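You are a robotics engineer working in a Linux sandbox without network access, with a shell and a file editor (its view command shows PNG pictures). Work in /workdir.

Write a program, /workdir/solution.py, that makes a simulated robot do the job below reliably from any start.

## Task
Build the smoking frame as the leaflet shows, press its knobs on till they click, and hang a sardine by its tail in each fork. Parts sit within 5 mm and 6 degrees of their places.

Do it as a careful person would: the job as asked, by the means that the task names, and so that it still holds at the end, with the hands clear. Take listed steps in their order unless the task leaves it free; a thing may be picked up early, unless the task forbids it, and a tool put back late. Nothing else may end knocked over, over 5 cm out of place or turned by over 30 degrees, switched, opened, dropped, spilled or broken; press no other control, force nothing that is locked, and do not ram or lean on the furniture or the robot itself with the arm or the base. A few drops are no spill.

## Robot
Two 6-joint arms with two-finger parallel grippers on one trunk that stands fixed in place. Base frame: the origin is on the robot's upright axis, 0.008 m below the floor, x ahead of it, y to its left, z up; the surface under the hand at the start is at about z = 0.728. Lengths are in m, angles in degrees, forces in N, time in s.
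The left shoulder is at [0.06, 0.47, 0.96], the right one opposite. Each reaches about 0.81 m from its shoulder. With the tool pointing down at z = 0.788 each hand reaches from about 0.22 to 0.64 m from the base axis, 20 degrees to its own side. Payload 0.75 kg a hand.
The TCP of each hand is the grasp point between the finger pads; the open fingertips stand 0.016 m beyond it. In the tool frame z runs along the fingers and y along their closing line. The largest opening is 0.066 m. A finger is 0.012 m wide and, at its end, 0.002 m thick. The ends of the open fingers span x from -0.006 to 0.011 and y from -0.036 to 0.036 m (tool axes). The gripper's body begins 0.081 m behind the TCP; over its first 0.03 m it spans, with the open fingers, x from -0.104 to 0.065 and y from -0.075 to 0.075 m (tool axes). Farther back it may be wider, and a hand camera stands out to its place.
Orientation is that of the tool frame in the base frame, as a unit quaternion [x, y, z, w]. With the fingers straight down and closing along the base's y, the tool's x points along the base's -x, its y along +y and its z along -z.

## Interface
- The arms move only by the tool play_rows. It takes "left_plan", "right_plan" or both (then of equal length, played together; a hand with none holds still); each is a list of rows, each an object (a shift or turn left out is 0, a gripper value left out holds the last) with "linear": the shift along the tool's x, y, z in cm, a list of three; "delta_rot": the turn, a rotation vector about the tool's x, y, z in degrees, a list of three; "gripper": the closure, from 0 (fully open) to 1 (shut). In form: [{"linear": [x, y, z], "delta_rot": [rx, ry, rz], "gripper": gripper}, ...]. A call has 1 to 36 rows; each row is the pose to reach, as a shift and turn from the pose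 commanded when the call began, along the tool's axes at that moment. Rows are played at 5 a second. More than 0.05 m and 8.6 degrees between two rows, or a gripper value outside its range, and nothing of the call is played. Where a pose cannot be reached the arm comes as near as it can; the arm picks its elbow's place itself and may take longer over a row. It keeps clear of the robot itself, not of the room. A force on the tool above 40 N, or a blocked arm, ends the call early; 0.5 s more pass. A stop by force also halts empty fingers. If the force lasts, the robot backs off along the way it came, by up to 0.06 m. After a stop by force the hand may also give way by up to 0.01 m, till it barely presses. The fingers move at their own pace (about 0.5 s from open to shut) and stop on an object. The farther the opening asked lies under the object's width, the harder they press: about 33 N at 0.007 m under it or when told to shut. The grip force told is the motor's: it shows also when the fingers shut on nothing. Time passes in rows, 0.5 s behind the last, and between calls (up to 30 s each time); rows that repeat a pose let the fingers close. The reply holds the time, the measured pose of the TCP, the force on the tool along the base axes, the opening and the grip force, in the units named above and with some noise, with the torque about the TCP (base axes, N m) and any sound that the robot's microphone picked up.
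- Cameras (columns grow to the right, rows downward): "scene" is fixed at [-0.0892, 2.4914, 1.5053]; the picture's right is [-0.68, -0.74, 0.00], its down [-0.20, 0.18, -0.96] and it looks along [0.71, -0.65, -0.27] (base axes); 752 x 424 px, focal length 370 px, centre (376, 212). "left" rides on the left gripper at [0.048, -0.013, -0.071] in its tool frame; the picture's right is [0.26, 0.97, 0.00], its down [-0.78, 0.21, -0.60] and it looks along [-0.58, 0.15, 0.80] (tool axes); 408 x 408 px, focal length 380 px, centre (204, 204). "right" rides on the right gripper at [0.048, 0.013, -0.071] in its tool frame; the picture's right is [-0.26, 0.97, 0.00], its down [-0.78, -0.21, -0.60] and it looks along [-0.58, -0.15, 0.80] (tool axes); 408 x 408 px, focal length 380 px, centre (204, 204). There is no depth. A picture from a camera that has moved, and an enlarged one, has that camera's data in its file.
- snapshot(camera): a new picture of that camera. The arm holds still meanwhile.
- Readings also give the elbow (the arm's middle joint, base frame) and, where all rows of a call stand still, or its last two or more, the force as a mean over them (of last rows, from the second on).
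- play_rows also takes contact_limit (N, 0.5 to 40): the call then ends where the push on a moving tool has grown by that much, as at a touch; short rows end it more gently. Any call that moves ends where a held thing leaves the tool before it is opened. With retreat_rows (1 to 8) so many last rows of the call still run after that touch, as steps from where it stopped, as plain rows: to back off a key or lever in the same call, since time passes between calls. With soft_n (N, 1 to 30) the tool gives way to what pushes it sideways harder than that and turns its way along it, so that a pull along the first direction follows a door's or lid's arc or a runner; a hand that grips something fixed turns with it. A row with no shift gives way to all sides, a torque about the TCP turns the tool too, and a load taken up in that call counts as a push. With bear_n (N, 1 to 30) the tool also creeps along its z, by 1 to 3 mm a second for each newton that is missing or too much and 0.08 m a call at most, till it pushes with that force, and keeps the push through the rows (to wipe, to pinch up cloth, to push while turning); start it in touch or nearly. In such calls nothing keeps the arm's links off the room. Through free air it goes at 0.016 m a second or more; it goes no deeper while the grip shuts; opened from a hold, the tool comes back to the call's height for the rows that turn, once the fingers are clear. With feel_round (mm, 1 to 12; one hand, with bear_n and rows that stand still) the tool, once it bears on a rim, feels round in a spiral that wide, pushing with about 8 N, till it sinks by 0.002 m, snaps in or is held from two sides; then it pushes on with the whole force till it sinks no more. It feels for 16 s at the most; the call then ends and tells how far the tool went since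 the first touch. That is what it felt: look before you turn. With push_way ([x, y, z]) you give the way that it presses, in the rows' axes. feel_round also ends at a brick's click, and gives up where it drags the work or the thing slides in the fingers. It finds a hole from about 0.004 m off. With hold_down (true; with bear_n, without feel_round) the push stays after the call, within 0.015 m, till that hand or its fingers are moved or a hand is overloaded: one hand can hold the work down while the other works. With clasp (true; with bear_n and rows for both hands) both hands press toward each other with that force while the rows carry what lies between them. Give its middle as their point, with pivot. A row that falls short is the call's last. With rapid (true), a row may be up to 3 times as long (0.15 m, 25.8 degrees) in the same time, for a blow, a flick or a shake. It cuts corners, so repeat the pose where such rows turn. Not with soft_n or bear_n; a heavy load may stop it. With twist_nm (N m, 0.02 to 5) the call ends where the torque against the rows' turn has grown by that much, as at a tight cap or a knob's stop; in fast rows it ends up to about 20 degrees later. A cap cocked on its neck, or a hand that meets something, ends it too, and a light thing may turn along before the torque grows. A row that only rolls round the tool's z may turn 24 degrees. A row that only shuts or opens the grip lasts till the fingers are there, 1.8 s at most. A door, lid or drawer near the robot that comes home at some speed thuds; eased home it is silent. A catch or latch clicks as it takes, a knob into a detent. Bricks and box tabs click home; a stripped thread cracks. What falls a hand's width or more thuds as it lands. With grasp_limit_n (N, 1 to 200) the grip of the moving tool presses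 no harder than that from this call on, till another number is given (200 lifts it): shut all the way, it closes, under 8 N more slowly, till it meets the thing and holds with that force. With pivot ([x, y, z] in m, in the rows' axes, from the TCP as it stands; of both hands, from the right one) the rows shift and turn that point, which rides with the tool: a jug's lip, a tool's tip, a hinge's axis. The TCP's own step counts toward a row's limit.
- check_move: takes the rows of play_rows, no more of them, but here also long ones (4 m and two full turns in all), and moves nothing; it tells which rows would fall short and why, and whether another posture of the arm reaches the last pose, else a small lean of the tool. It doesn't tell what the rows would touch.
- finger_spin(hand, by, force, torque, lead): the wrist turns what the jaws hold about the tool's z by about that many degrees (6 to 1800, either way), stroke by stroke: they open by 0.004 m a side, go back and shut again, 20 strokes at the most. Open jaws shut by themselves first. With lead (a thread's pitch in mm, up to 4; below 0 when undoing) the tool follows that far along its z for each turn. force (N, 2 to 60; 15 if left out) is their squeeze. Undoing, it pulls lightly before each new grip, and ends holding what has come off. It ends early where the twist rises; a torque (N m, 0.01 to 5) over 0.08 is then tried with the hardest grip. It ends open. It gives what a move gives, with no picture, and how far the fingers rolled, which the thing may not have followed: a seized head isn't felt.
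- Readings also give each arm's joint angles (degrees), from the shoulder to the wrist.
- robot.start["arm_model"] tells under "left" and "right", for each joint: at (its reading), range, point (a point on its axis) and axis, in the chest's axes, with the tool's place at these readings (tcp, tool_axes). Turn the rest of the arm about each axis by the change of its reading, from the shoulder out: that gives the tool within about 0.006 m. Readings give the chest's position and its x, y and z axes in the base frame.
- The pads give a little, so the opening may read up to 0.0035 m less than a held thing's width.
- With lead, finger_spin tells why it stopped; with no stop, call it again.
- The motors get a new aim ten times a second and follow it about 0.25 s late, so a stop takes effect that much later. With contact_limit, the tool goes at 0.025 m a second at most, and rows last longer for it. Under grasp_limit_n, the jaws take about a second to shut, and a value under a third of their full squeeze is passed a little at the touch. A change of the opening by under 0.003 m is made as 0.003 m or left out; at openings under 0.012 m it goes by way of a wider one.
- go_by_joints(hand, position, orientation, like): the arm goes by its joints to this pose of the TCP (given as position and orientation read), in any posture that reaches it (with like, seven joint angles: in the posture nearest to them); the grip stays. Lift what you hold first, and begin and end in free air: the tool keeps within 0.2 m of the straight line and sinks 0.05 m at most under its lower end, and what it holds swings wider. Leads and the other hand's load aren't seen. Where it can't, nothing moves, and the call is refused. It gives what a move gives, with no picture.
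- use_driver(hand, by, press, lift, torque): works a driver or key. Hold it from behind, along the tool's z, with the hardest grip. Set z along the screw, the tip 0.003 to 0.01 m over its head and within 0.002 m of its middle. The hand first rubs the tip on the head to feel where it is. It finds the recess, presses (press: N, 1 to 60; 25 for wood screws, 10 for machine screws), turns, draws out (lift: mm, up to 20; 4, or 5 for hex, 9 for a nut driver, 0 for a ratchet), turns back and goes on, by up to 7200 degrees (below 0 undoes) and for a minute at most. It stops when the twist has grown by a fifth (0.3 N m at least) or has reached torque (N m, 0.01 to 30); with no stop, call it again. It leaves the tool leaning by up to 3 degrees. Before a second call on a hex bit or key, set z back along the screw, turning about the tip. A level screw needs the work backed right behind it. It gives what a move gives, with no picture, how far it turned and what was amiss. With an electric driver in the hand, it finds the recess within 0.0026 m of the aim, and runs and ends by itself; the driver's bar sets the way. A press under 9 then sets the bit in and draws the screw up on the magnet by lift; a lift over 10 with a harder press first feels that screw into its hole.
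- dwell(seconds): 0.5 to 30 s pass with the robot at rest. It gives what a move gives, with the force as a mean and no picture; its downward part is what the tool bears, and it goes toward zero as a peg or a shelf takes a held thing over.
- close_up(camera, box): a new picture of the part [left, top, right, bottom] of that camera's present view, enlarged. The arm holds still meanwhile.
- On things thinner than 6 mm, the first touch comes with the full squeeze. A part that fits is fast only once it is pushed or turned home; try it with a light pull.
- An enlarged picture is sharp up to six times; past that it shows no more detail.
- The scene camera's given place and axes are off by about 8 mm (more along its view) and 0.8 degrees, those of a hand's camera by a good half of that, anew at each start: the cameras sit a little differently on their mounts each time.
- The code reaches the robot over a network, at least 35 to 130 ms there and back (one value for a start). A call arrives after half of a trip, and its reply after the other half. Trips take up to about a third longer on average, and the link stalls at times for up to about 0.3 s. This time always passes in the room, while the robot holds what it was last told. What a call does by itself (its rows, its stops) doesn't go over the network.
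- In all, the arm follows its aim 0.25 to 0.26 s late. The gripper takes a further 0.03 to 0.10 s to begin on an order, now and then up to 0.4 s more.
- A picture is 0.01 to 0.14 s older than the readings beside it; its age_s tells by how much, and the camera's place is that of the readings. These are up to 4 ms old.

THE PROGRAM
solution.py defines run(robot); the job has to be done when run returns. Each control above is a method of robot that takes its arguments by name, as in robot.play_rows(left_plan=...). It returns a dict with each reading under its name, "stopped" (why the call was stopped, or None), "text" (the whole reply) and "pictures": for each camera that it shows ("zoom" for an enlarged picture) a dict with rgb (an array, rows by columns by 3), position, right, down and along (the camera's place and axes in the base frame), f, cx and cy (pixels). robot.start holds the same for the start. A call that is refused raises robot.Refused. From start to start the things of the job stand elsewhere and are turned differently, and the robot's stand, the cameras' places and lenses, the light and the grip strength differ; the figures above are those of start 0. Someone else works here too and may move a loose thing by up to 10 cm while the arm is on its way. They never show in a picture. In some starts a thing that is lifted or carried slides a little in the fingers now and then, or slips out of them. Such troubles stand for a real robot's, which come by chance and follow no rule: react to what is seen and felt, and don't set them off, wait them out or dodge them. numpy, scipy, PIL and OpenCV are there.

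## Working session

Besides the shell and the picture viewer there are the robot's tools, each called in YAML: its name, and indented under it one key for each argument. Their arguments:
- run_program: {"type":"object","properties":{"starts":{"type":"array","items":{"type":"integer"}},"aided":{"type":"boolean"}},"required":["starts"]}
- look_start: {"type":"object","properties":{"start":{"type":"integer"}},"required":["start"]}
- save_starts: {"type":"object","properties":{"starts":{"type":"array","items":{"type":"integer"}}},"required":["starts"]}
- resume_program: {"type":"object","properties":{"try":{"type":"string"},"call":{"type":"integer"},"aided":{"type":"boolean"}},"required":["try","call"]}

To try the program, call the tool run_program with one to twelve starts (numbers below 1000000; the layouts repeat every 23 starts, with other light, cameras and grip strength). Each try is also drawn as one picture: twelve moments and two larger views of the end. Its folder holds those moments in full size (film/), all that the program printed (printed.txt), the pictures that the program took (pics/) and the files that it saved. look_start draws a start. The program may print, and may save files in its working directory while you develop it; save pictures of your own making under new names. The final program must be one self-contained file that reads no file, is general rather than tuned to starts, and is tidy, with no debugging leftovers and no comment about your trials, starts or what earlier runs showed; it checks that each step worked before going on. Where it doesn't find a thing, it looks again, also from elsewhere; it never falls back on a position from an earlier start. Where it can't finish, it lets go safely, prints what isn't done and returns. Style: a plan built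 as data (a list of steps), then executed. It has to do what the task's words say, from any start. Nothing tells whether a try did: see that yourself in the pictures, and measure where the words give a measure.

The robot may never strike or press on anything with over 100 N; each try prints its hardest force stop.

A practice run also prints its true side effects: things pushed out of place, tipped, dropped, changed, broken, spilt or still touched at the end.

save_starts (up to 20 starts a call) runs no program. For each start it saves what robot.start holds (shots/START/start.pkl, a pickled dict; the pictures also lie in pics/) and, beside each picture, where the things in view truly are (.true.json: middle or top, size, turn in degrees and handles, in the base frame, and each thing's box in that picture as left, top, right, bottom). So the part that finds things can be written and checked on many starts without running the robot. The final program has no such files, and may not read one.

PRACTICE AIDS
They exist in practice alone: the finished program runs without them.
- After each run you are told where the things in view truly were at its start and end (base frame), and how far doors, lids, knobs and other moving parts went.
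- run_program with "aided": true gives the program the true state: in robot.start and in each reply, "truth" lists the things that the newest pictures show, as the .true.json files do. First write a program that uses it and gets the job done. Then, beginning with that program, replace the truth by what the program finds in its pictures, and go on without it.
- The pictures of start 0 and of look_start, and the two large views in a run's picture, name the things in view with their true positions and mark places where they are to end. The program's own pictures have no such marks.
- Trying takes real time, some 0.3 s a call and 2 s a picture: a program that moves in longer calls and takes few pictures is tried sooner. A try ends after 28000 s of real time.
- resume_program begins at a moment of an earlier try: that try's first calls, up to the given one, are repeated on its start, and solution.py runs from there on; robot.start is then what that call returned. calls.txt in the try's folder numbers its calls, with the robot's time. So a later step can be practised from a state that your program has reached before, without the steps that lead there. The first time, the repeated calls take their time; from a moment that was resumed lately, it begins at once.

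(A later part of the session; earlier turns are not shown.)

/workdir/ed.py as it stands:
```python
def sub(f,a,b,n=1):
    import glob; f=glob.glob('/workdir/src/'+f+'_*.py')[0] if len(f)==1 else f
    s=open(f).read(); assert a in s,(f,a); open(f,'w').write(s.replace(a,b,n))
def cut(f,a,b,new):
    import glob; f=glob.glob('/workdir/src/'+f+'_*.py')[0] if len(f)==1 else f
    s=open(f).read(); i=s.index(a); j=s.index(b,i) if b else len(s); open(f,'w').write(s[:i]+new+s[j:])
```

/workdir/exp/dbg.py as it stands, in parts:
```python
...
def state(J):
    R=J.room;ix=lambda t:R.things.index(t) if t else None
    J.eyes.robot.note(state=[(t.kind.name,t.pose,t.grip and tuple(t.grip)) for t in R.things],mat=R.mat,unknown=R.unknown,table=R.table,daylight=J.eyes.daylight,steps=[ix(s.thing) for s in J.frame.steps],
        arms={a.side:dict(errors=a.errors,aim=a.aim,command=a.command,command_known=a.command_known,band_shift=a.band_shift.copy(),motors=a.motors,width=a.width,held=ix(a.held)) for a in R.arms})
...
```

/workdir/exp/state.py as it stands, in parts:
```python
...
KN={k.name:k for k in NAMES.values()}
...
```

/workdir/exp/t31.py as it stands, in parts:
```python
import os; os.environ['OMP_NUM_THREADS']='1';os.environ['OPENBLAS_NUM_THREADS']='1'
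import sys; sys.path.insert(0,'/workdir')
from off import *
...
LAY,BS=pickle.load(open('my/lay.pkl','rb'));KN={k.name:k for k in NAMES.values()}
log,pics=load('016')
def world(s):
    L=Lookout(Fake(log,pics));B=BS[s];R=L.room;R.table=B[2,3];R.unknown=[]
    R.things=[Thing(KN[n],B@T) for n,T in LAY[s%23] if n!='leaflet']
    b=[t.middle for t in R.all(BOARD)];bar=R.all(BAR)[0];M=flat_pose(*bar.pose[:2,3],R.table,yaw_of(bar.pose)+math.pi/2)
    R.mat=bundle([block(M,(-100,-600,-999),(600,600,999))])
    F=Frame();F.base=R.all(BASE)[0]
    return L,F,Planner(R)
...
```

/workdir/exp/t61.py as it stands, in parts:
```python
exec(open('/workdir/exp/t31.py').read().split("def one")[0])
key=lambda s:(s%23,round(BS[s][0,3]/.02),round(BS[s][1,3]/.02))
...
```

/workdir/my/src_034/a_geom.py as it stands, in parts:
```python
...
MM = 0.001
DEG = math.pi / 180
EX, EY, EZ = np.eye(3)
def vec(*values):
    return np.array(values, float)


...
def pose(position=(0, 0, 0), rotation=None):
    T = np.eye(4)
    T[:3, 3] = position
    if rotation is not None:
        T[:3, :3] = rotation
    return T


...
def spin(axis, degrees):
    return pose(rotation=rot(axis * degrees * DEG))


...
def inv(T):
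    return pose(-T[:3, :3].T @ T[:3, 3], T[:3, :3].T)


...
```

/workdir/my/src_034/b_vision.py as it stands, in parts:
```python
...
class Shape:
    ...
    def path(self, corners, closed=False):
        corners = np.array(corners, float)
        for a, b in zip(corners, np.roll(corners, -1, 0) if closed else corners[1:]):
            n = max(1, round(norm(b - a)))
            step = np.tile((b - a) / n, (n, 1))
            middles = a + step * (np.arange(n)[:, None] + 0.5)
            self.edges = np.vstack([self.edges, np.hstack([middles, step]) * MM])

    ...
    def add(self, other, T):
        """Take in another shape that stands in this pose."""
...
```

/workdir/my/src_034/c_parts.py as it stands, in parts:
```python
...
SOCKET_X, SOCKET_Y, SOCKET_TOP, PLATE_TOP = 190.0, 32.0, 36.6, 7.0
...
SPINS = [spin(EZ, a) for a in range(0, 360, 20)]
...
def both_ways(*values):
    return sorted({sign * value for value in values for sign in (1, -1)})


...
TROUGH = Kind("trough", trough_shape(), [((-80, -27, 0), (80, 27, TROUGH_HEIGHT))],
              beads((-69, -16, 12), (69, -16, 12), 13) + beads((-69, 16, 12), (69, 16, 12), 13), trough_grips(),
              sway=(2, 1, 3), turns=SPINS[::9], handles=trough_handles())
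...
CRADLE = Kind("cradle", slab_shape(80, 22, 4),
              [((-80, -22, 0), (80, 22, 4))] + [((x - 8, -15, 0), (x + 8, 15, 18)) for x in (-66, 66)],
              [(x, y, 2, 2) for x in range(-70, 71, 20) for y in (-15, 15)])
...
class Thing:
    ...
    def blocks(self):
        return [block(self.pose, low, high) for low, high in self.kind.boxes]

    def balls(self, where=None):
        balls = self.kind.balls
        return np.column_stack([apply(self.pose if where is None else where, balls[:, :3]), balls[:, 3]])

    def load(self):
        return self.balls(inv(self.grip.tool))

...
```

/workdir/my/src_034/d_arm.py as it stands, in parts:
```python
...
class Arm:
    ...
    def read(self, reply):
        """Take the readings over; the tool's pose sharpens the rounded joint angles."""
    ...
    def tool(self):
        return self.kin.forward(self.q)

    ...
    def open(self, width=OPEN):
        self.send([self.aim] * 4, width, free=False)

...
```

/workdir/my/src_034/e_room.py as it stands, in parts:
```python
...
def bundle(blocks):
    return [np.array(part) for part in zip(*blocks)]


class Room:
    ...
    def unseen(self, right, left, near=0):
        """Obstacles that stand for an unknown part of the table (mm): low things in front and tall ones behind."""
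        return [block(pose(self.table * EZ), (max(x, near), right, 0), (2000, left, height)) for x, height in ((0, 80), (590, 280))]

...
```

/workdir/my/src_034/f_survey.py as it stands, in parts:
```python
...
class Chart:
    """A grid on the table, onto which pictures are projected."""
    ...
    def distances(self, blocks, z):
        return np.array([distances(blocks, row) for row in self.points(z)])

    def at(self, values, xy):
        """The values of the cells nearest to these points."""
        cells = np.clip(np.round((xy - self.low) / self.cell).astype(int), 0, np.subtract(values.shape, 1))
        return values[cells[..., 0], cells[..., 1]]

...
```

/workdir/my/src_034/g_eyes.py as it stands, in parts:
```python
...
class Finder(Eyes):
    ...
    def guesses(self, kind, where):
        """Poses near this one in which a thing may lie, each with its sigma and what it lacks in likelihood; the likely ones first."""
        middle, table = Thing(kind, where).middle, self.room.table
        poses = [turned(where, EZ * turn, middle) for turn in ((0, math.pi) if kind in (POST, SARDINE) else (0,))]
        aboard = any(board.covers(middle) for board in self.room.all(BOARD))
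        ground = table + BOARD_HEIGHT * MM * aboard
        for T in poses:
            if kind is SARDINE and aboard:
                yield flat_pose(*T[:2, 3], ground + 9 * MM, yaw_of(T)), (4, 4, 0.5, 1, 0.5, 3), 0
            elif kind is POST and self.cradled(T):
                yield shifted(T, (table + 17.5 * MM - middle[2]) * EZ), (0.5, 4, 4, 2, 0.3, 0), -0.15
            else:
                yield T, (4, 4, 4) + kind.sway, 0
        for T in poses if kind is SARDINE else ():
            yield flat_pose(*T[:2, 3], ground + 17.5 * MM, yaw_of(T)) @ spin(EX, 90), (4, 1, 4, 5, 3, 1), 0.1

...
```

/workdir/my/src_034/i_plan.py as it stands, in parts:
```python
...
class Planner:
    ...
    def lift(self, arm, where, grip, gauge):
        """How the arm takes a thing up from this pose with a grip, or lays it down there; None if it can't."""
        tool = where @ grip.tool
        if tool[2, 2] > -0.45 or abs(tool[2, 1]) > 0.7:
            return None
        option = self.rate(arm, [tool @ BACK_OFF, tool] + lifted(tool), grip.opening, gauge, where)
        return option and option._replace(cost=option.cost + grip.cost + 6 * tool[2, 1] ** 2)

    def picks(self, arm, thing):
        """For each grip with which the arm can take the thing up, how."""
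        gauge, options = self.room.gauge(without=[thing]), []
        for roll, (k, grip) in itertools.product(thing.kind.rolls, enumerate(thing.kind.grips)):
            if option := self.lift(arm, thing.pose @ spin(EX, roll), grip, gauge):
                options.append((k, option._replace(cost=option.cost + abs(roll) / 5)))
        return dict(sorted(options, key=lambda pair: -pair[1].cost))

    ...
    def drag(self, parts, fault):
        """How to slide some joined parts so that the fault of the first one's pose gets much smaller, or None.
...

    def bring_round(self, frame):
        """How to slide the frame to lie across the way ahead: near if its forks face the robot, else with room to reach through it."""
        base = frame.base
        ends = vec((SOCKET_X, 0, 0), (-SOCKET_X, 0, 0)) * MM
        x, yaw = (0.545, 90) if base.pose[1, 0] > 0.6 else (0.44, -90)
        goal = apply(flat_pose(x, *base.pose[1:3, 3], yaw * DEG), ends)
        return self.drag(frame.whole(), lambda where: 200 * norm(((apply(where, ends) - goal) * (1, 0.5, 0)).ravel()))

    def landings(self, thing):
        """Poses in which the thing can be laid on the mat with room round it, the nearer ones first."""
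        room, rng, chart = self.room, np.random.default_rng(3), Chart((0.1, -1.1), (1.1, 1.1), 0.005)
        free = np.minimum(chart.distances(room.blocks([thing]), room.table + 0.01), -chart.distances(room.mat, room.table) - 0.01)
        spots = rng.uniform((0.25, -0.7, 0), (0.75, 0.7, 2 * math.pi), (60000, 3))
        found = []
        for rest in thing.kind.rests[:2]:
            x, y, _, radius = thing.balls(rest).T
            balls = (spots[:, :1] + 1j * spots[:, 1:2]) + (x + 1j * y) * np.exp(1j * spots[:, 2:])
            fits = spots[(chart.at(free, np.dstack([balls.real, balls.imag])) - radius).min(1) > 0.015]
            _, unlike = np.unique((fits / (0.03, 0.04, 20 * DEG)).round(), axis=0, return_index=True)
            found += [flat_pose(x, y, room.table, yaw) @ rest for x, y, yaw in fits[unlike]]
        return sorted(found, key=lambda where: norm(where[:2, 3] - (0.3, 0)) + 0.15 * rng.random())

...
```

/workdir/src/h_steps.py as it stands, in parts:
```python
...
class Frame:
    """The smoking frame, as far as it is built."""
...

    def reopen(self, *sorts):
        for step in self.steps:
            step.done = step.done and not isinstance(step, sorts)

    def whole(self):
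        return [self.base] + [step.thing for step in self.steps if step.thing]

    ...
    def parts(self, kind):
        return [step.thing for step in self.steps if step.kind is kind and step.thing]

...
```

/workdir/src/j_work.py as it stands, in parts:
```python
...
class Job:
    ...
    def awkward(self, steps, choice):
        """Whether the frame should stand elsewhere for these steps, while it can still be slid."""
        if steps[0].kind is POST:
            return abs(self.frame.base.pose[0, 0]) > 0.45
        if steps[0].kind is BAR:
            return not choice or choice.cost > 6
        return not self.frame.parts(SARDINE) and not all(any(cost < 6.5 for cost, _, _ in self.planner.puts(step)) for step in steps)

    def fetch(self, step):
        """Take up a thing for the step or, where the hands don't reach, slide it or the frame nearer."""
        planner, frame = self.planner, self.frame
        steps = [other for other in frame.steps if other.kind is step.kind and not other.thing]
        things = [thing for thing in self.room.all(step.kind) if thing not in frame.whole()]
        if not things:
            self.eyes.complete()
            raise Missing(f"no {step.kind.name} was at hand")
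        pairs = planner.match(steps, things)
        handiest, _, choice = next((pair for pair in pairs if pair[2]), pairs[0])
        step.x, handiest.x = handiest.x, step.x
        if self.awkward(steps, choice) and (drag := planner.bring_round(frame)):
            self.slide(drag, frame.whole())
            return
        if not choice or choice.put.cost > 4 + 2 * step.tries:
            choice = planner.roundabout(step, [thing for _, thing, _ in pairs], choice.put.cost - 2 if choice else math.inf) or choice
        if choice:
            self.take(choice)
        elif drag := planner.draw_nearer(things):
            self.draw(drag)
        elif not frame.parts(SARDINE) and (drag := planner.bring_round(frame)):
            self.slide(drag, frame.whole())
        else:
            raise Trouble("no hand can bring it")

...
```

```bash
cd /workdir && grep -n -A7 "def at\|def distances" src/f_survey.py src/b_vision.py | head -30; cat > /tmp/e.py <<'E'
from ed import *
sub('i','''            if option := self.lift(arm, thing.pose @ spin(EX, roll), grip, gauge):''','''            if abs(roll * grip.tool[0, 1]) < 1 and (option := self.lift(arm, thing.pose @ spin(EX, roll), grip, gauge)):''')
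sub('g','''                yield T, (4, 4, 4) + kind.sway, 0''','''                yield T, (4, 4, 4) + kind.sway, -0.08 * (kind is CRADLE)''')
cut('i','''    def bring_round(self, frame):''','''        spots = rng.uniform(''','''    def clearing(self, without):
        """A function that tells how much free mat there is round places, which are given as complex numbers."""
        room, chart = self.room, Chart((0.1, -1.1), (1.1, 1.1), 0.005)
        free = np.minimum(chart.distances(room.blocks(without), room.table + 0.01), -chart.distances(room.mat, room.table))
        return lambda places: chart.at(free, np.dstack([places.real, places.imag]))

    def foresight(self, frame, fault):
        """A function that tells by how much a few more pulls would mend the fault of the base's place and heading."""
        low, pitch, shape = vec(0.36, frame.base.pose[1, 3] - 0.3, 0), vec(0.015, 0.02, 5 * DEG), (26, 31, 72)
        x, y, yaw = (low + pitch * np.indices(shape).reshape(3, -1).T).T
        places, headings, moves = x + 1j * y, np.exp(1j * yaw), []
        rim = np.add.outer(np.linspace(-0.21, 0.21, 11), (-0.055j, 0.055j)).ravel()
        free = self.clearing(frame.whole())(places[:, None] + rim * headings[:, None]).min(1) > 6 * MM
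        shoulders = [complex(*arm.kin.shoulder[:2]) for arm in self.room.arms]

        def cell(place, heading):
            steps = (np.transpose([place.real, place.imag, np.angle(heading)]) - low) / pitch
            return np.ravel_multi_index(steps.round().astype(int).T, shape, ("clip", "clip", "wrap"))
        for handle, T in itertools.product(both_ways(0.04, 0.12, 0.19), SPINS):
            starts, pull = np.flatnonzero(free), 0.02 * complex(*T[:2, 0])
            hand, heading = places[starts] + handle * headings[starts], headings[starts]
            for _ in range(9):
                ends = cell(hand - handle * heading, heading)
                fine = free[ends] & (np.abs(hand[:, None] - shoulders).min(1) < 0.65)
                moves.append((starts[fine], ends[fine]))
                heading = heading * np.exp(1j * handle * (pull / heading).imag / (handle ** 2 + self.FOOTING ** 2))
                starts, hand, heading = starts[fine], hand[fine] + pull, heading[fine]
        (starts, ends), least = np.hstack(moves), fault(places, headings)
        for _ in range(4):
            np.minimum.at(least, starts, least[ends] + 8)
        gains = fault(places, headings) - least
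        return lambda place, heading: gains[cell(place, heading)]

    def bring_round(self, frame):
        """How to slide the frame to lie across the way ahead: near if its forks face the robot, else with room to reach through it."""
        base = frame.base
        x, across = (0.545, 1j) if base.pose[1, 0] > 0.6 else (0.44, -1j)

        def fault(place, heading):
            shift, swing = place - complex(x, base.pose[1, 3]), (heading - across) * SOCKET_X * MM
            return 280 * np.sqrt(shift.real ** 2 + swing.real ** 2 + (0.35 * shift.imag) ** 2 + (0.5 * swing.imag) ** 2)

        def outlook(where):
            place, heading = complex(*where[:2, 3]), complex(*where[:2, 0])
            return fault(place, heading) - (gain(place, heading) if gain and where is not base.pose else 0)
        gain = frame.end_on() and not frame.parts(TROUGH) and self.foresight(frame, fault)
        return self.drag(frame.whole(), outlook)

    def landings(self, thing):
        """Poses in which the thing can be laid on the mat with room round it, the nearer ones first."""
        room, rng, clearing = self.room, np.random.default_rng(3), self.clearing([thing])
''')
sub('i','''(chart.at(free, np.dstack([balls.real, balls.imag])) - radius).min(1) > 0.015''','''(clearing(balls) - radius).min(1) > 0.015''')
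sub('h','''    def reopen(self''','''    def end_on(self):
        return abs(self.base.pose[0, 0]) > 0.45

    def reopen(self''')
sub('j','''            return abs(self.frame.base.pose[0, 0]) > 0.45''','''            return self.frame.end_on()''')
sub('j','''        if self.awkward(steps, choice) and (drag''','''        if step.tries < 5 and self.awkward(steps, choice) and (drag''')
E
PYTHONPATH=. python3 /tmp/e.py
cat > exp/lay.py <<'E'
"""rebuild my/lay.pkl's layouts from real surveys"""
exec(open('/workdir/exp/state.py').read())
import glob
LAY,BS=pickle.load(open('my/lay.pkl','rb'));NEW={}
for d in sorted(glob.glob('runs/0[23][0-9]_start*')):
    r=d[5:];s=int(r.split('start')[1])
    if r[:3] not in('027','029','030','034','024') or s>22: continue
    log,pics=load(r);S=[e['kw'] for e in log if e['name']=='note' and 'state' in e['kw']]
    if not S: continue
    S=S[0];B=[x[1] for x in S['state'] if x[0]=='base'][0]
    if sum(x[0]=='sardine' for x in S['state'])==6 and 'mat' in S: NEW[s]=[(x[0],inv(B)@x[1]) for x in S['state']],(inv(B)@inv(S['mat'][0][0]),S['mat'][1][0])
print(sorted(NEW));pickle.dump(NEW,open('my/lay2.pkl','wb'))
E
python3 exp/lay.py; python3 - <<'E'
import sys;sys.path.insert(0,'/workdir')
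from ed import *
sub('exp/t31.py','''    F=Frame();F.base''','''    if s%23 in NEW:
        R.things=[Thing(KN[n],B@T) for n,T in NEW[s%23][0]];M,h=NEW[s%23][1];R.mat=bundle([(inv(B@M),h)])
    R.unknown=R.unseen(-2000,2000,1100)
    F=Frame();F.base''')
sub('exp/t31.py','''log,pics=load('016')''','''log,pics=load('016');NEW=pickle.load(open('my/lay2.pkl','rb'))''')
E
python3 exp/t31.py 22 45 68 18 87
```

```text
src/f_survey.py:33:    def distances(self, blocks, z):
src/f_survey.py-34-        return np.array([distances(blocks, row) for row in self.points(z)])
src/f_survey.py-35-
src/f_survey.py:36:    def at(self, values, xy):
src/f_survey.py-37-        """The values of the cells nearest to these points."""
src/f_survey.py-38-        cells = np.clip(np.round((xy - self.low) / self.cell).astype(int), 0, np.subtract(values.shape, 1))
src/f_survey.py-39-        return values[cells[..., 0], cells[..., 1]]
src/f_survey.py-40-
src/f_survey.py-41-    def plain(self, pictures, z, ground=greenness):
src/f_survey.py-42-        """On a plane, -1 where the colour is that of the ground, 1 where it is not and 0 where unseen."""
src/f_survey.py-43-        points, total, weights = self.points(z), 0, 1e-3
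[0, 1, 2, 3, 4, 5, 6, 7, 8, 9, 10, 11, 12, 13, 14, 15, 16, 17, 18, 19, 20, 21, 22]
 22 L22 0.68 -0.18  -19 DDDl1 PUT r3 DDrel r2 l1 r3 r1 r2 r1 rel rel drel -> 0.55 -0.18 -27 48s
 45 L22 0.59 -0.52  -19 DDDr0 r1 r0 r1 r6 r0 r2 r1 r2 r0 r1 r1 r4 -> 0.59 -0.49 -66 28s
 68 L22 0.63 -0.13  -19 DDDDDl1 r3 l7 r5 Dl3 l1 r1 l2 r1 rel r1 r1 rel -> 0.48 -0.05 -52 36s
 18 L18 0.62 +0.29 -179 DDl1 l2 l2 l0 l2 Dl1 l2 l0 l1 rel dl6 drel hhrel -> 0.53 0.23 -157 35s
 87 L18 0.60 -0.06 -179 DDr1 PUT r5 Dr6 r2 r1 rel l1 l2 r5 r5 dPUT PUT -> 0.51 -0.13 -161 32s
```

```bash
cd /workdir && wc -l src/*.py && cat src/i_plan.py
```

```text
   198 src/a_geom.py
   371 src/b_vision.py
   310 src/c_parts.py
   381 src/d_arm.py
   165 src/e_room.py
   341 src/f_survey.py
   228 src/g_eyes.py
   253 src/h_steps.py
   351 src/i_plan.py
   383 src/j_work.py
  2981 total


# ---------------------------------------------------------------------------
# Choosing the arm, the grip and the way for a step
# ---------------------------------------------------------------------------

Option = collections.namedtuple("Option", "cost postures way")
Choice = collections.namedtuple("Choice", "cost arm thing grip pick put", defaults=[None])
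BACK_OFF = offset(z=-60)
HOVER = 8 * MM * EZ


def cheapest(options):
    return min(filter(None, options), key=lambda option: option.cost, default=None)


def lifted(tool):
    """The tool's poses that lift a thing clear."""
    return [shifted(tool, 0.025 * EZ), shifted(tool @ BACK_OFF, 0.025 * EZ)]


class Planner:
    FOOTING = 0.17   # how far from its middle the base rubs on the mat

    def __init__(self, room):
        self.room, self.rng = room, np.random.default_rng(2)
        self.whim = 0   # chance added to costs, so that a step that failed is tried in another way

    @staticmethod
    def strain(arm, q, margin):
        """How ill a posture suits fine work."""
        return ((20 * DEG / q[4]) ** 6 + (32 * DEG / (q[2] - arm.kin.crank)) ** 4
                + (2 * margin / arm.kin.slack(q)) ** 2 + 2 * (not arm.steady(q)))

    def rate(self, arm, tools, opening, gauge, way=None, margin=4 * DEG):
        """The best postures that take the tool through these poses, or None."""
        options = []
        for q in arm.kin.solutions(tools[0], margin):
            run = [q]
            for T in tools[1:]:
                q = arm.kin.nearest(T, q, margin)
                if q is None or np.abs(q - run[-1]).max() > 50 * DEG or q[4] * run[0][4] < 0:
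                    break
                run.append(q)
            else:
                options.append(Option(max(self.strain(arm, q, margin) for q in run) + 0.1 * (q[3] ** 2 + q[5] ** 2), run, way))
        best = cheapest(options)
        if best is None or best.cost > 15:
            return None
        balls = np.vstack([self.room.balls(arm, q, opening) for q in best.postures])
        swelling = (gauge(balls) / balls[:, 3]).min()
        if swelling < 0.15:
            return None
        return best._replace(cost=best.cost + 5 * max(1 - swelling, 0) ** 2 + self.whim * self.rng.random())

    def lift(self, arm, where, grip, gauge):
        """How the arm takes a thing up from this pose with a grip, or lays it down there; None if it can't."""
        tool = where @ grip.tool
        if tool[2, 2] > -0.45 or abs(tool[2, 1]) > 0.7:
            return None
        option = self.rate(arm, [tool @ BACK_OFF, tool] + lifted(tool), grip.opening, gauge, where)
        return option and option._replace(cost=option.cost + grip.cost + 6 * tool[2, 1] ** 2)

    def picks(self, arm, thing):
        """For each grip with which the arm can take the thing up, how."""
        gauge, options = self.room.gauge(without=[thing]), []
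        for roll, (k, grip) in itertools.product(thing.kind.rolls, enumerate(thing.kind.grips)):
            if abs(roll * grip.tool[0, 1]) < 1 and (option := self.lift(arm, thing.pose @ spin(EX, roll), grip, gauge)):
                options.append((k, option._replace(cost=option.cost + abs(roll) / 5)))
        return dict(sorted(options, key=lambda pair: -pair[1].cost))

    def putting(self, arm, step):
        """A function that tells how the arm can put a thing in its place with a grip, if it can."""
        place, gauge, known = step.place(), self.room.gauge(without=[arm.held, step.thing]), {}

        def best(grip):
            options = []
            for way in (way for way in step.ways if way.facing * (way.core[0][1] @ grip.tool[:, 2]) >= 0):
                tools = [place @ T @ grip.tool for T in way.path]
                key = (tools[0].round(4) + 0.0).tobytes()
                if key not in known:
                    known[key] = self.rate(arm, tools + [tools[-1] @ BACK_OFF], grip.opening, gauge)
                if known[key]:
                    options.append(known[key]._replace(cost=known[key].cost + way.cost, way=way))
            return cheapest(options)
        return best

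    def table(self, steps, things):
        """For each step and each thing, the best choice or None."""
        choices = [[[] for _ in things] for _ in steps]
        for arm in self.room.arms:
            picks = [self.picks(arm, thing) for thing in things]
            for step, row in zip(steps, choices):
                putting = self.putting(arm, step)
                puts = {k: putting(step.kind.grips[k]) for k in set().union(*picks)}
                for thing, options, cell in zip(things, picks, row):
                    cell += [Choice(pick.cost + puts[k].cost, arm, thing, step.kind.grips[k], pick, puts[k])
                             for k, pick in options.items() if puts[k]]
        return [[cheapest(cell) for cell in row] for row in choices]

    def match(self, steps, things):
        """Share the things out among the steps; for each step, its thing and the choice, if there is one."""
        table = self.table(steps[:len(things)], things)
        _, order = optimize.linear_sum_assignment([[choice.cost if choice else 100 for choice in row] for row in table])
        return [(step, things[k], row[k]) for step, row, k in zip(steps, table, order)]

    def puts(self, step):
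        """The cost, the arm and the grip of each way to put a thing in its place, the best one first."""
        return sorted(((put.cost + grip.cost, arm, grip) for arm in self.room.arms
                       for grip, put in zip(step.kind.grips, map(self.putting(arm, step), step.kind.grips)) if put),
                      key=lambda way: way[0])

    def pressing(self, knob):
        """How to bring shut fingers over a knob."""
        gauge, choices = self.room.gauge(), []
        for arm, grip in itertools.product(self.room.arms, knob_presses()):
            option = self.rate(arm, [knob.pose @ grip.tool @ BACK_OFF, knob.pose @ grip.tool], 0, gauge)
            if option:
                choices.append(Choice(option.cost + grip.cost, arm, knob, grip, option))
        if not choices:
            raise Trouble("no hand reaches the knob")
        return cheapest(choices)

    def holds(self, thing):
        """Each way in which a hand can take the thing up."""
        return [Choice(pick.cost, arm, thing, thing.kind.grips[k], pick) for arm in self.room.arms for k, pick in self.picks(arm, thing).items()]

    def roundabout(self, step, things, limit):
        """How to take up one of the things so that it can be handed over for the step, or None."""
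        for thing in things:
            if (holds := self.holds(thing)) and (relay := self.relay(step, holds, limit)):
                return relay[0]
        return None

    def hemmed_in(self, frame):
        """The things that no hand will take up once the posts stand."""
        things = self.room.things
        self.room.things = things + [Thing(POST, step.place()) for step in frame.steps if step.kind is POST]
        found = [thing for thing in things if thing.kind in (TROUGH, KNOB, SARDINE) and not self.holds(thing)]
        self.room.things = things
        return found

    def bite(self, sardine, grip, tool):
        """How far the worse fingertip reaches below the place where its pad would touch the sardine, mm."""
        x, across = grip.tool[0, 3] / MM, tool[:3, 1] @ sardine.pose[:3, 1:3] * (1, FLATNESS)
        touch = girth(x) * unit(across) * (1, FLATNESS)
        return min(sardine.point(x, *side * touch)[2] - apply(tool, [(edge * MM, side * grip.width / 2, 16 * MM) for edge in (-2, 8)])[:, 2].min()
                   for side in (1, -1)) / MM

    def handles(self, thing):
        """Each grip by which a thing can be drawn, with how the thing is moved by the fingers' shutting."""
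        if thing.kind is not SARDINE:
            return [(grip, np.eye(4)) for grip in thing.kind.handles]
        level, found = thing.level, []
        for grip in SARDINE.handles:
            tool = shifted(level @ grip.tool, grip.tool[0, 3] * thing.pose[2, 0] * EZ)
            bite = self.bite(thing, grip, shifted(tool, -min(self.room.headroom(tool, grip.width + 5 * MM), 0) * EZ))
            if bite > -2:
                tool = shifted(tool, max(2 * MM - self.room.headroom(tool, grip.opening), 0) * EZ)
                skew = math.atan(-grip.tool[0, 1] / grip.tool[1, 1])
                found.append((grip._replace(tool=inv(thing.pose) @ tool, cost=grip.cost + max(3 - bite, 0) ** 2 / 2),
                              turned(level, EZ * skew, thing.point(55 * np.sign(grip.tool[0, 3]), 0, 0)) @ inv(thing.pose)))
        return found

    def tracks(self, parts, start, point):
        """The ways, as poses a centimetre apart, on which the first of some joined parts slides when this point of it is drawn."""
        thing = parts[0]
        blocks = self.room.blocks(parts + self.room.all(BOARD) * (thing.kind is SARDINE))
        rim = thing.kind.shape.outline(apply(inv(thing.pose), 9 * EZ))[0][::12]
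        least = np.minimum(distances(blocks, apply(thing.pose, rim)) - MM, 8 * MM)
        for heading in SPINS:
            track, pull = [start], 0.01 * heading[:3, 0]
            while len(track) < 18:
                across = np.cross(EZ, track[-1][:3, :3] @ point)
                turn = across @ pull / (across @ across + self.FOOTING ** 2) if thing.kind is BASE else 0
                where = shifted(turned(track[-1], EZ * turn, apply(track[-1], point)), pull)
                points = apply(where, rim)
                if np.any(distances(blocks, points) < least) or distances(self.room.mat, points).max() > 0:
                    break
                track = track + [where]
                if len(track) > 3 and len(track) % 2 == 0:
                    yield track

    def drag(self, parts, fault):
        """How to slide some joined parts so that the fault of the first one's pose gets much smaller, or None.

        A sardine is held clear of the boards' edges meanwhile, and is tipped over at the end if it doesn't lie flat.
        """
        thing, best, tracks = parts[0], None, {}
        rise = (self.room.table + 0.03 - thing.pose[2, 3]) * EZ * (thing.kind is SARDINE)
        endings = [[spin(EX, way * angle) for angle in (10, 20, 30)] for way in (1, -1)] if abs((thing.pose - thing.level)[2, 1]) > 0.5 else [[]]
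        rate = functools.partial(self.rate, margin=1.5 * DEG)
        for part, arm in itertools.product(parts, self.room.arms):
            gauge, free = self.room.gauge(without=[part]), self.room.gauge(without=parts)
            for grip, swing in self.handles(part) if part is thing or part.kind is POST else ():
                tool = part.pose @ grip.tool
                start = tool[2, 2] < -0.4 and rate(arm, [tool @ BACK_OFF, tool], grip.opening, gauge)
                if not start:
                    continue
                local = inv(swing @ thing.pose) @ tool
                point = apply(local, vec(2.5, 0, 9) * MM).round(2) * (thing.kind is BASE)
                key = (*point, *swing[:2].round(3).ravel())
                if key not in tracks:
                    tracks[key] = sorted(((fault(track[-1]) + len(track) / 5, track) for track in self.tracks(parts, swing @ thing.pose, point)
                                          if fault(track[-1]) < fault(thing.level) - 3), key=lambda pair: pair[0])
                for (cost, track), ending in itertools.product(tracks[key], endings):
                    if best and cost + grip.cost + start.cost > best.cost:
                        break
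                    tools = [shifted(where @ local, rise) for where in track + [track[-1] @ T for T in ending]]
                    option = rate(arm, [tool @ BACK_OFF, tool] + tools[2:-1:2] + [tools[-1], tools[-1] @ BACK_OFF], grip.opening, free)
                    cost += grip.cost + max(start.cost, option.cost) if option else math.inf
                    if cost < (best.cost if best else math.inf):
                        best = Choice(cost, arm, part, grip, option._replace(way=[inv(tool) @ T for T in tools]))
        return best

    def hook(self, sardine):
        """How shut fingertips bear on the far slope of a sardine that lies across their way and draw it nearer, or None."""
        arm = min(self.room.arms, key=lambda arm: norm(arm.kin.shoulder - sardine.middle))
        out, across = unit((sardine.middle - arm.kin.shoulder) * (1, 1, 0)), sardine.level[:3, 1]
        pull, hinge = -unit(out + across * np.sign(across @ out)), np.cross(EZ, out)
        shifts = [(track[-1] - track[0])[:3, 3] for track in self.tracks([sardine], sardine.pose, 0 * EZ) if len(track) < 9]
        shifts = [shift for shift in shifts if unit(shift) @ pull > 0.87]
        if abs(across @ out) < 0.65 or not shifts:
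            return None
        shift, gauge, choices = max(shifts, key=pull.dot), self.room.gauge(without=[sardine]), []
        for x, slope, lean in itertools.product((-50, -20, 10, 30), (10, 17, 24, 31, 38), (35, 42, 45, 47)):
            skin = np.array([sardine.point(x, *T[:2, 0] * (1, FLATNESS) * girth(x)) for T in SPINS + list(SPINS @ spin(EZ, 10))])
            touch = skin[np.argmax(skin @ rot(hinge * slope * DEG) @ EZ)]
            tool = pose(touch + HOVER, axes_zy(rot(-hinge * lean * DEG) @ -EZ, hinge)) @ pose(-FINGERTIP)
            way = [shifted(turned(tool, hinge * share * 14 * DEG, touch + HOVER), share * shift - HOVER) for share in np.linspace(0, 1, 8)]
            tools = [turned(tool, hinge * 9 * DEG, touch) @ BACK_OFF, tool, way[-1], shifted(way[-1], 0.05 * EZ)]
            if option := self.rate(arm, tools, 0, gauge, [inv(tool) @ T for T in way], 0.1 * DEG):
                cost = option.cost + 4 + abs(x + 20) / 20 + (24 / slope) ** 2
                choices.append(Choice(cost, arm, sardine, Grip(inv(sardine.pose) @ tool, 0, 0, 0), option))
        return cheapest(choices)

    def shove(self, board):
        """How open fingertips push a board back toward its first place, or None if it is near enough or they can't."""
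        choices, gauge, astray = [], self.room.gauge(), apply(inv(board.pose), board.home[:3, 3]) / MM
        for grip, arm in itertools.product(BOARD.handles if norm(astray) > 32 else (), self.room.arms):
            inward = -unit(grip.tool[:3, 3] * (1, 1, 0)).round()
            tool, distance = board.pose @ grip.tool, astray @ inward
            way = [board.pose @ offset(*inward * by) @ grip.tool for by in np.linspace(0, distance + 10, 8)]
            if distance > 15 and self.rate(arm, [tool @ BACK_OFF, tool], grip.opening, gauge):
                option = self.rate(arm, [tool @ BACK_OFF] + way, grip.opening, self.room.gauge(without=[board]), [inv(tool) @ T for T in way])
                choices.append(option and Choice(option.cost + grip.cost - distance, arm, board, grip, option))
        return cheapest(choices)

    def draw_nearer(self, things):
        """How to slide the nearest of these things that no hand can take up to where one can, or None."""
        room, shoulders = self.room, [arm.kin.shoulder for arm in self.room.arms]
        marks = vec((-70, 0, 0), (30, 0, 0), (-20, 30, 0), (-20, -30, 0)) * MM
        for thing in sorted(things, key=lambda thing: cdist([thing.middle], shoulders).min()):
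            tools = np.array([grip.tool for grip in thing.kind.grips if (thing.level @ grip.tool)[2, 2] < -0.8]).reshape(-1, 4, 4)
            wrists = tools[:, :3, 3] - tools[:, :3, 2] * room.arms[0].kin.hand
            blocks = room.blocks([thing] + room.all(BOARD))

            def fault(where):
                astride = any(len({board.covers(mark) for mark in apply(where, marks)}) > 1 for board in room.all(BOARD))
                return (200 * max(cdist(apply(where, wrists), shoulders).min(initial=1) - 0.55, 0)
                        + 100 * max(0.03 - distances(blocks, apply(where, marks)).min(), 0)
                        + 6 * astride + 6 * (gap(where, thing.pose)[0] < 0.025))
            if not self.holds(thing) and (choice := cheapest([self.drag([thing], fault), thing.kind is SARDINE and self.hook(thing)])):
                return choice
        return None

    def clearing(self, without):
        """A function that tells how much free mat there is round places, which are given as complex numbers."""
        room, chart = self.room, Chart((0.1, -1.1), (1.1, 1.1), 0.005)
        free = np.minimum(chart.distances(room.blocks(without), room.table + 0.01), -chart.distances(room.mat, room.table))
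        return lambda places: chart.at(free, np.dstack([places.real, places.imag]))

    def foresight(self, frame, fault):
        """A function that tells by how much a few more pulls would mend the fault of the base's place and heading."""
        low, pitch, shape = vec(0.36, frame.base.pose[1, 3] - 0.3, 0), vec(0.015, 0.02, 5 * DEG), (26, 31, 72)
        x, y, yaw = (low + pitch * np.indices(shape).reshape(3, -1).T).T
        places, headings, moves = x + 1j * y, np.exp(1j * yaw), []
        rim = np.add.outer(np.linspace(-0.21, 0.21, 11), (-0.055j, 0.055j)).ravel()
        free = self.clearing(frame.whole())(places[:, None] + rim * headings[:, None]).min(1) > 6 * MM
        shoulders = [complex(*arm.kin.shoulder[:2]) for arm in self.room.arms]

        def cell(place, heading):
            steps = (np.transpose([place.real, place.imag, np.angle(heading)]) - low) / pitch
            return np.ravel_multi_index(steps.round().astype(int).T, shape, ("clip", "clip", "wrap"))
        for handle, T in itertools.product(both_ways(0.04, 0.12, 0.19), SPINS):
            starts, pull = np.flatnonzero(free), 0.02 * complex(*T[:2, 0])
            hand, heading = places[starts] + handle * headings[starts], headings[starts]
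            for _ in range(9):
                ends = cell(hand - handle * heading, heading)
                fine = free[ends] & (np.abs(hand[:, None] - shoulders).min(1) < 0.65)
                moves.append((starts[fine], ends[fine]))
                heading = heading * np.exp(1j * handle * (pull / heading).imag / (handle ** 2 + self.FOOTING ** 2))
                starts, hand, heading = starts[fine], hand[fine] + pull, heading[fine]
        (starts, ends), least = np.hstack(moves), fault(places, headings)
        for _ in range(4):
            np.minimum.at(least, starts, least[ends] + 8)
        gains = fault(places, headings) - least
        return lambda place, heading: gains[cell(place, heading)]

    def bring_round(self, frame):
        """How to slide the frame to lie across the way ahead: near if its forks face the robot, else with room to reach through it."""
        base = frame.base
        x, across = (0.545, 1j) if base.pose[1, 0] > 0.6 else (0.44, -1j)

        def fault(place, heading):
            shift, swing = place - complex(x, base.pose[1, 3]), (heading - across) * SOCKET_X * MM
            return 280 * np.sqrt(shift.real ** 2 + swing.real ** 2 + (0.35 * shift.imag) ** 2 + (0.5 * swing.imag) ** 2)

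        def outlook(where):
            place, heading = complex(*where[:2, 3]), complex(*where[:2, 0])
            return fault(place, heading) - (gain(place, heading) if gain and where is not base.pose else 0)
        gain = frame.end_on() and not frame.parts(TROUGH) and self.foresight(frame, fault)
        return self.drag(frame.whole(), outlook)

    def landings(self, thing):
        """Poses in which the thing can be laid on the mat with room round it, the nearer ones first."""
        room, rng, clearing = self.room, np.random.default_rng(3), self.clearing([thing])
        spots = rng.uniform((0.25, -0.7, 0), (0.75, 0.7, 2 * math.pi), (60000, 3))
        found = []
        for rest in thing.kind.rests[:2]:
            x, y, _, radius = thing.balls(rest).T
            balls = (spots[:, :1] + 1j * spots[:, 1:2]) + (x + 1j * y) * np.exp(1j * spots[:, 2:])
            fits = spots[(clearing(balls) - radius).min(1) > 0.015]
            _, unlike = np.unique((fits / (0.03, 0.04, 20 * DEG)).round(), axis=0, return_index=True)
            found += [flat_pose(x, y, room.table, yaw) @ rest for x, y, yaw in fits[unlike]]
        return sorted(found, key=lambda where: norm(where[:2, 3] - (0.3, 0)) + 0.15 * rng.random())

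    def aside(self, arm):
        """How the arm lays what it holds down near the robot, or None."""
        gauge, grip = self.room.gauge(without=[arm.held]), arm.held.grip
        options = (self.lift(arm, where, grip, gauge) for where in self.landings(arm.held))
        return next((option for option in options if option and option.cost < grip.cost + 3), None)

    def relay(self, step, holds, limit=math.inf):
        """The best of these holds on a thing and how to lay it down, for a hand to put it in its place at less than the limit; or None."""
        thing, found = holds[0].thing, []
        gauge = self.room.gauge(without=[thing])
        onward = [way for way in self.puts(step) if way[0] < limit]
        holds = sorted(holds, key=lambda hold: hold.cost)
        for where in self.landings(thing) if onward else []:
            ups = ((cost, self.lift(arm, where, grip, gauge)) for cost, arm, grip in onward)
            up = next((2 * cost + option.cost for cost, option in ups if option), None)
            for hold in holds if up else []:
                turn = min(step.kind.turns, key=lambda T: (where @ T @ hold.grip.tool)[2, 2])
                down = self.lift(hold.arm, where @ turn, hold.grip, gauge)
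                if down:
                    found.append((hold.cost + down.cost + up, hold, down))
                    break
            if len(found) >= 25:
                break
        return min(found, key=lambda way: way[0])[1:] if found else None
```

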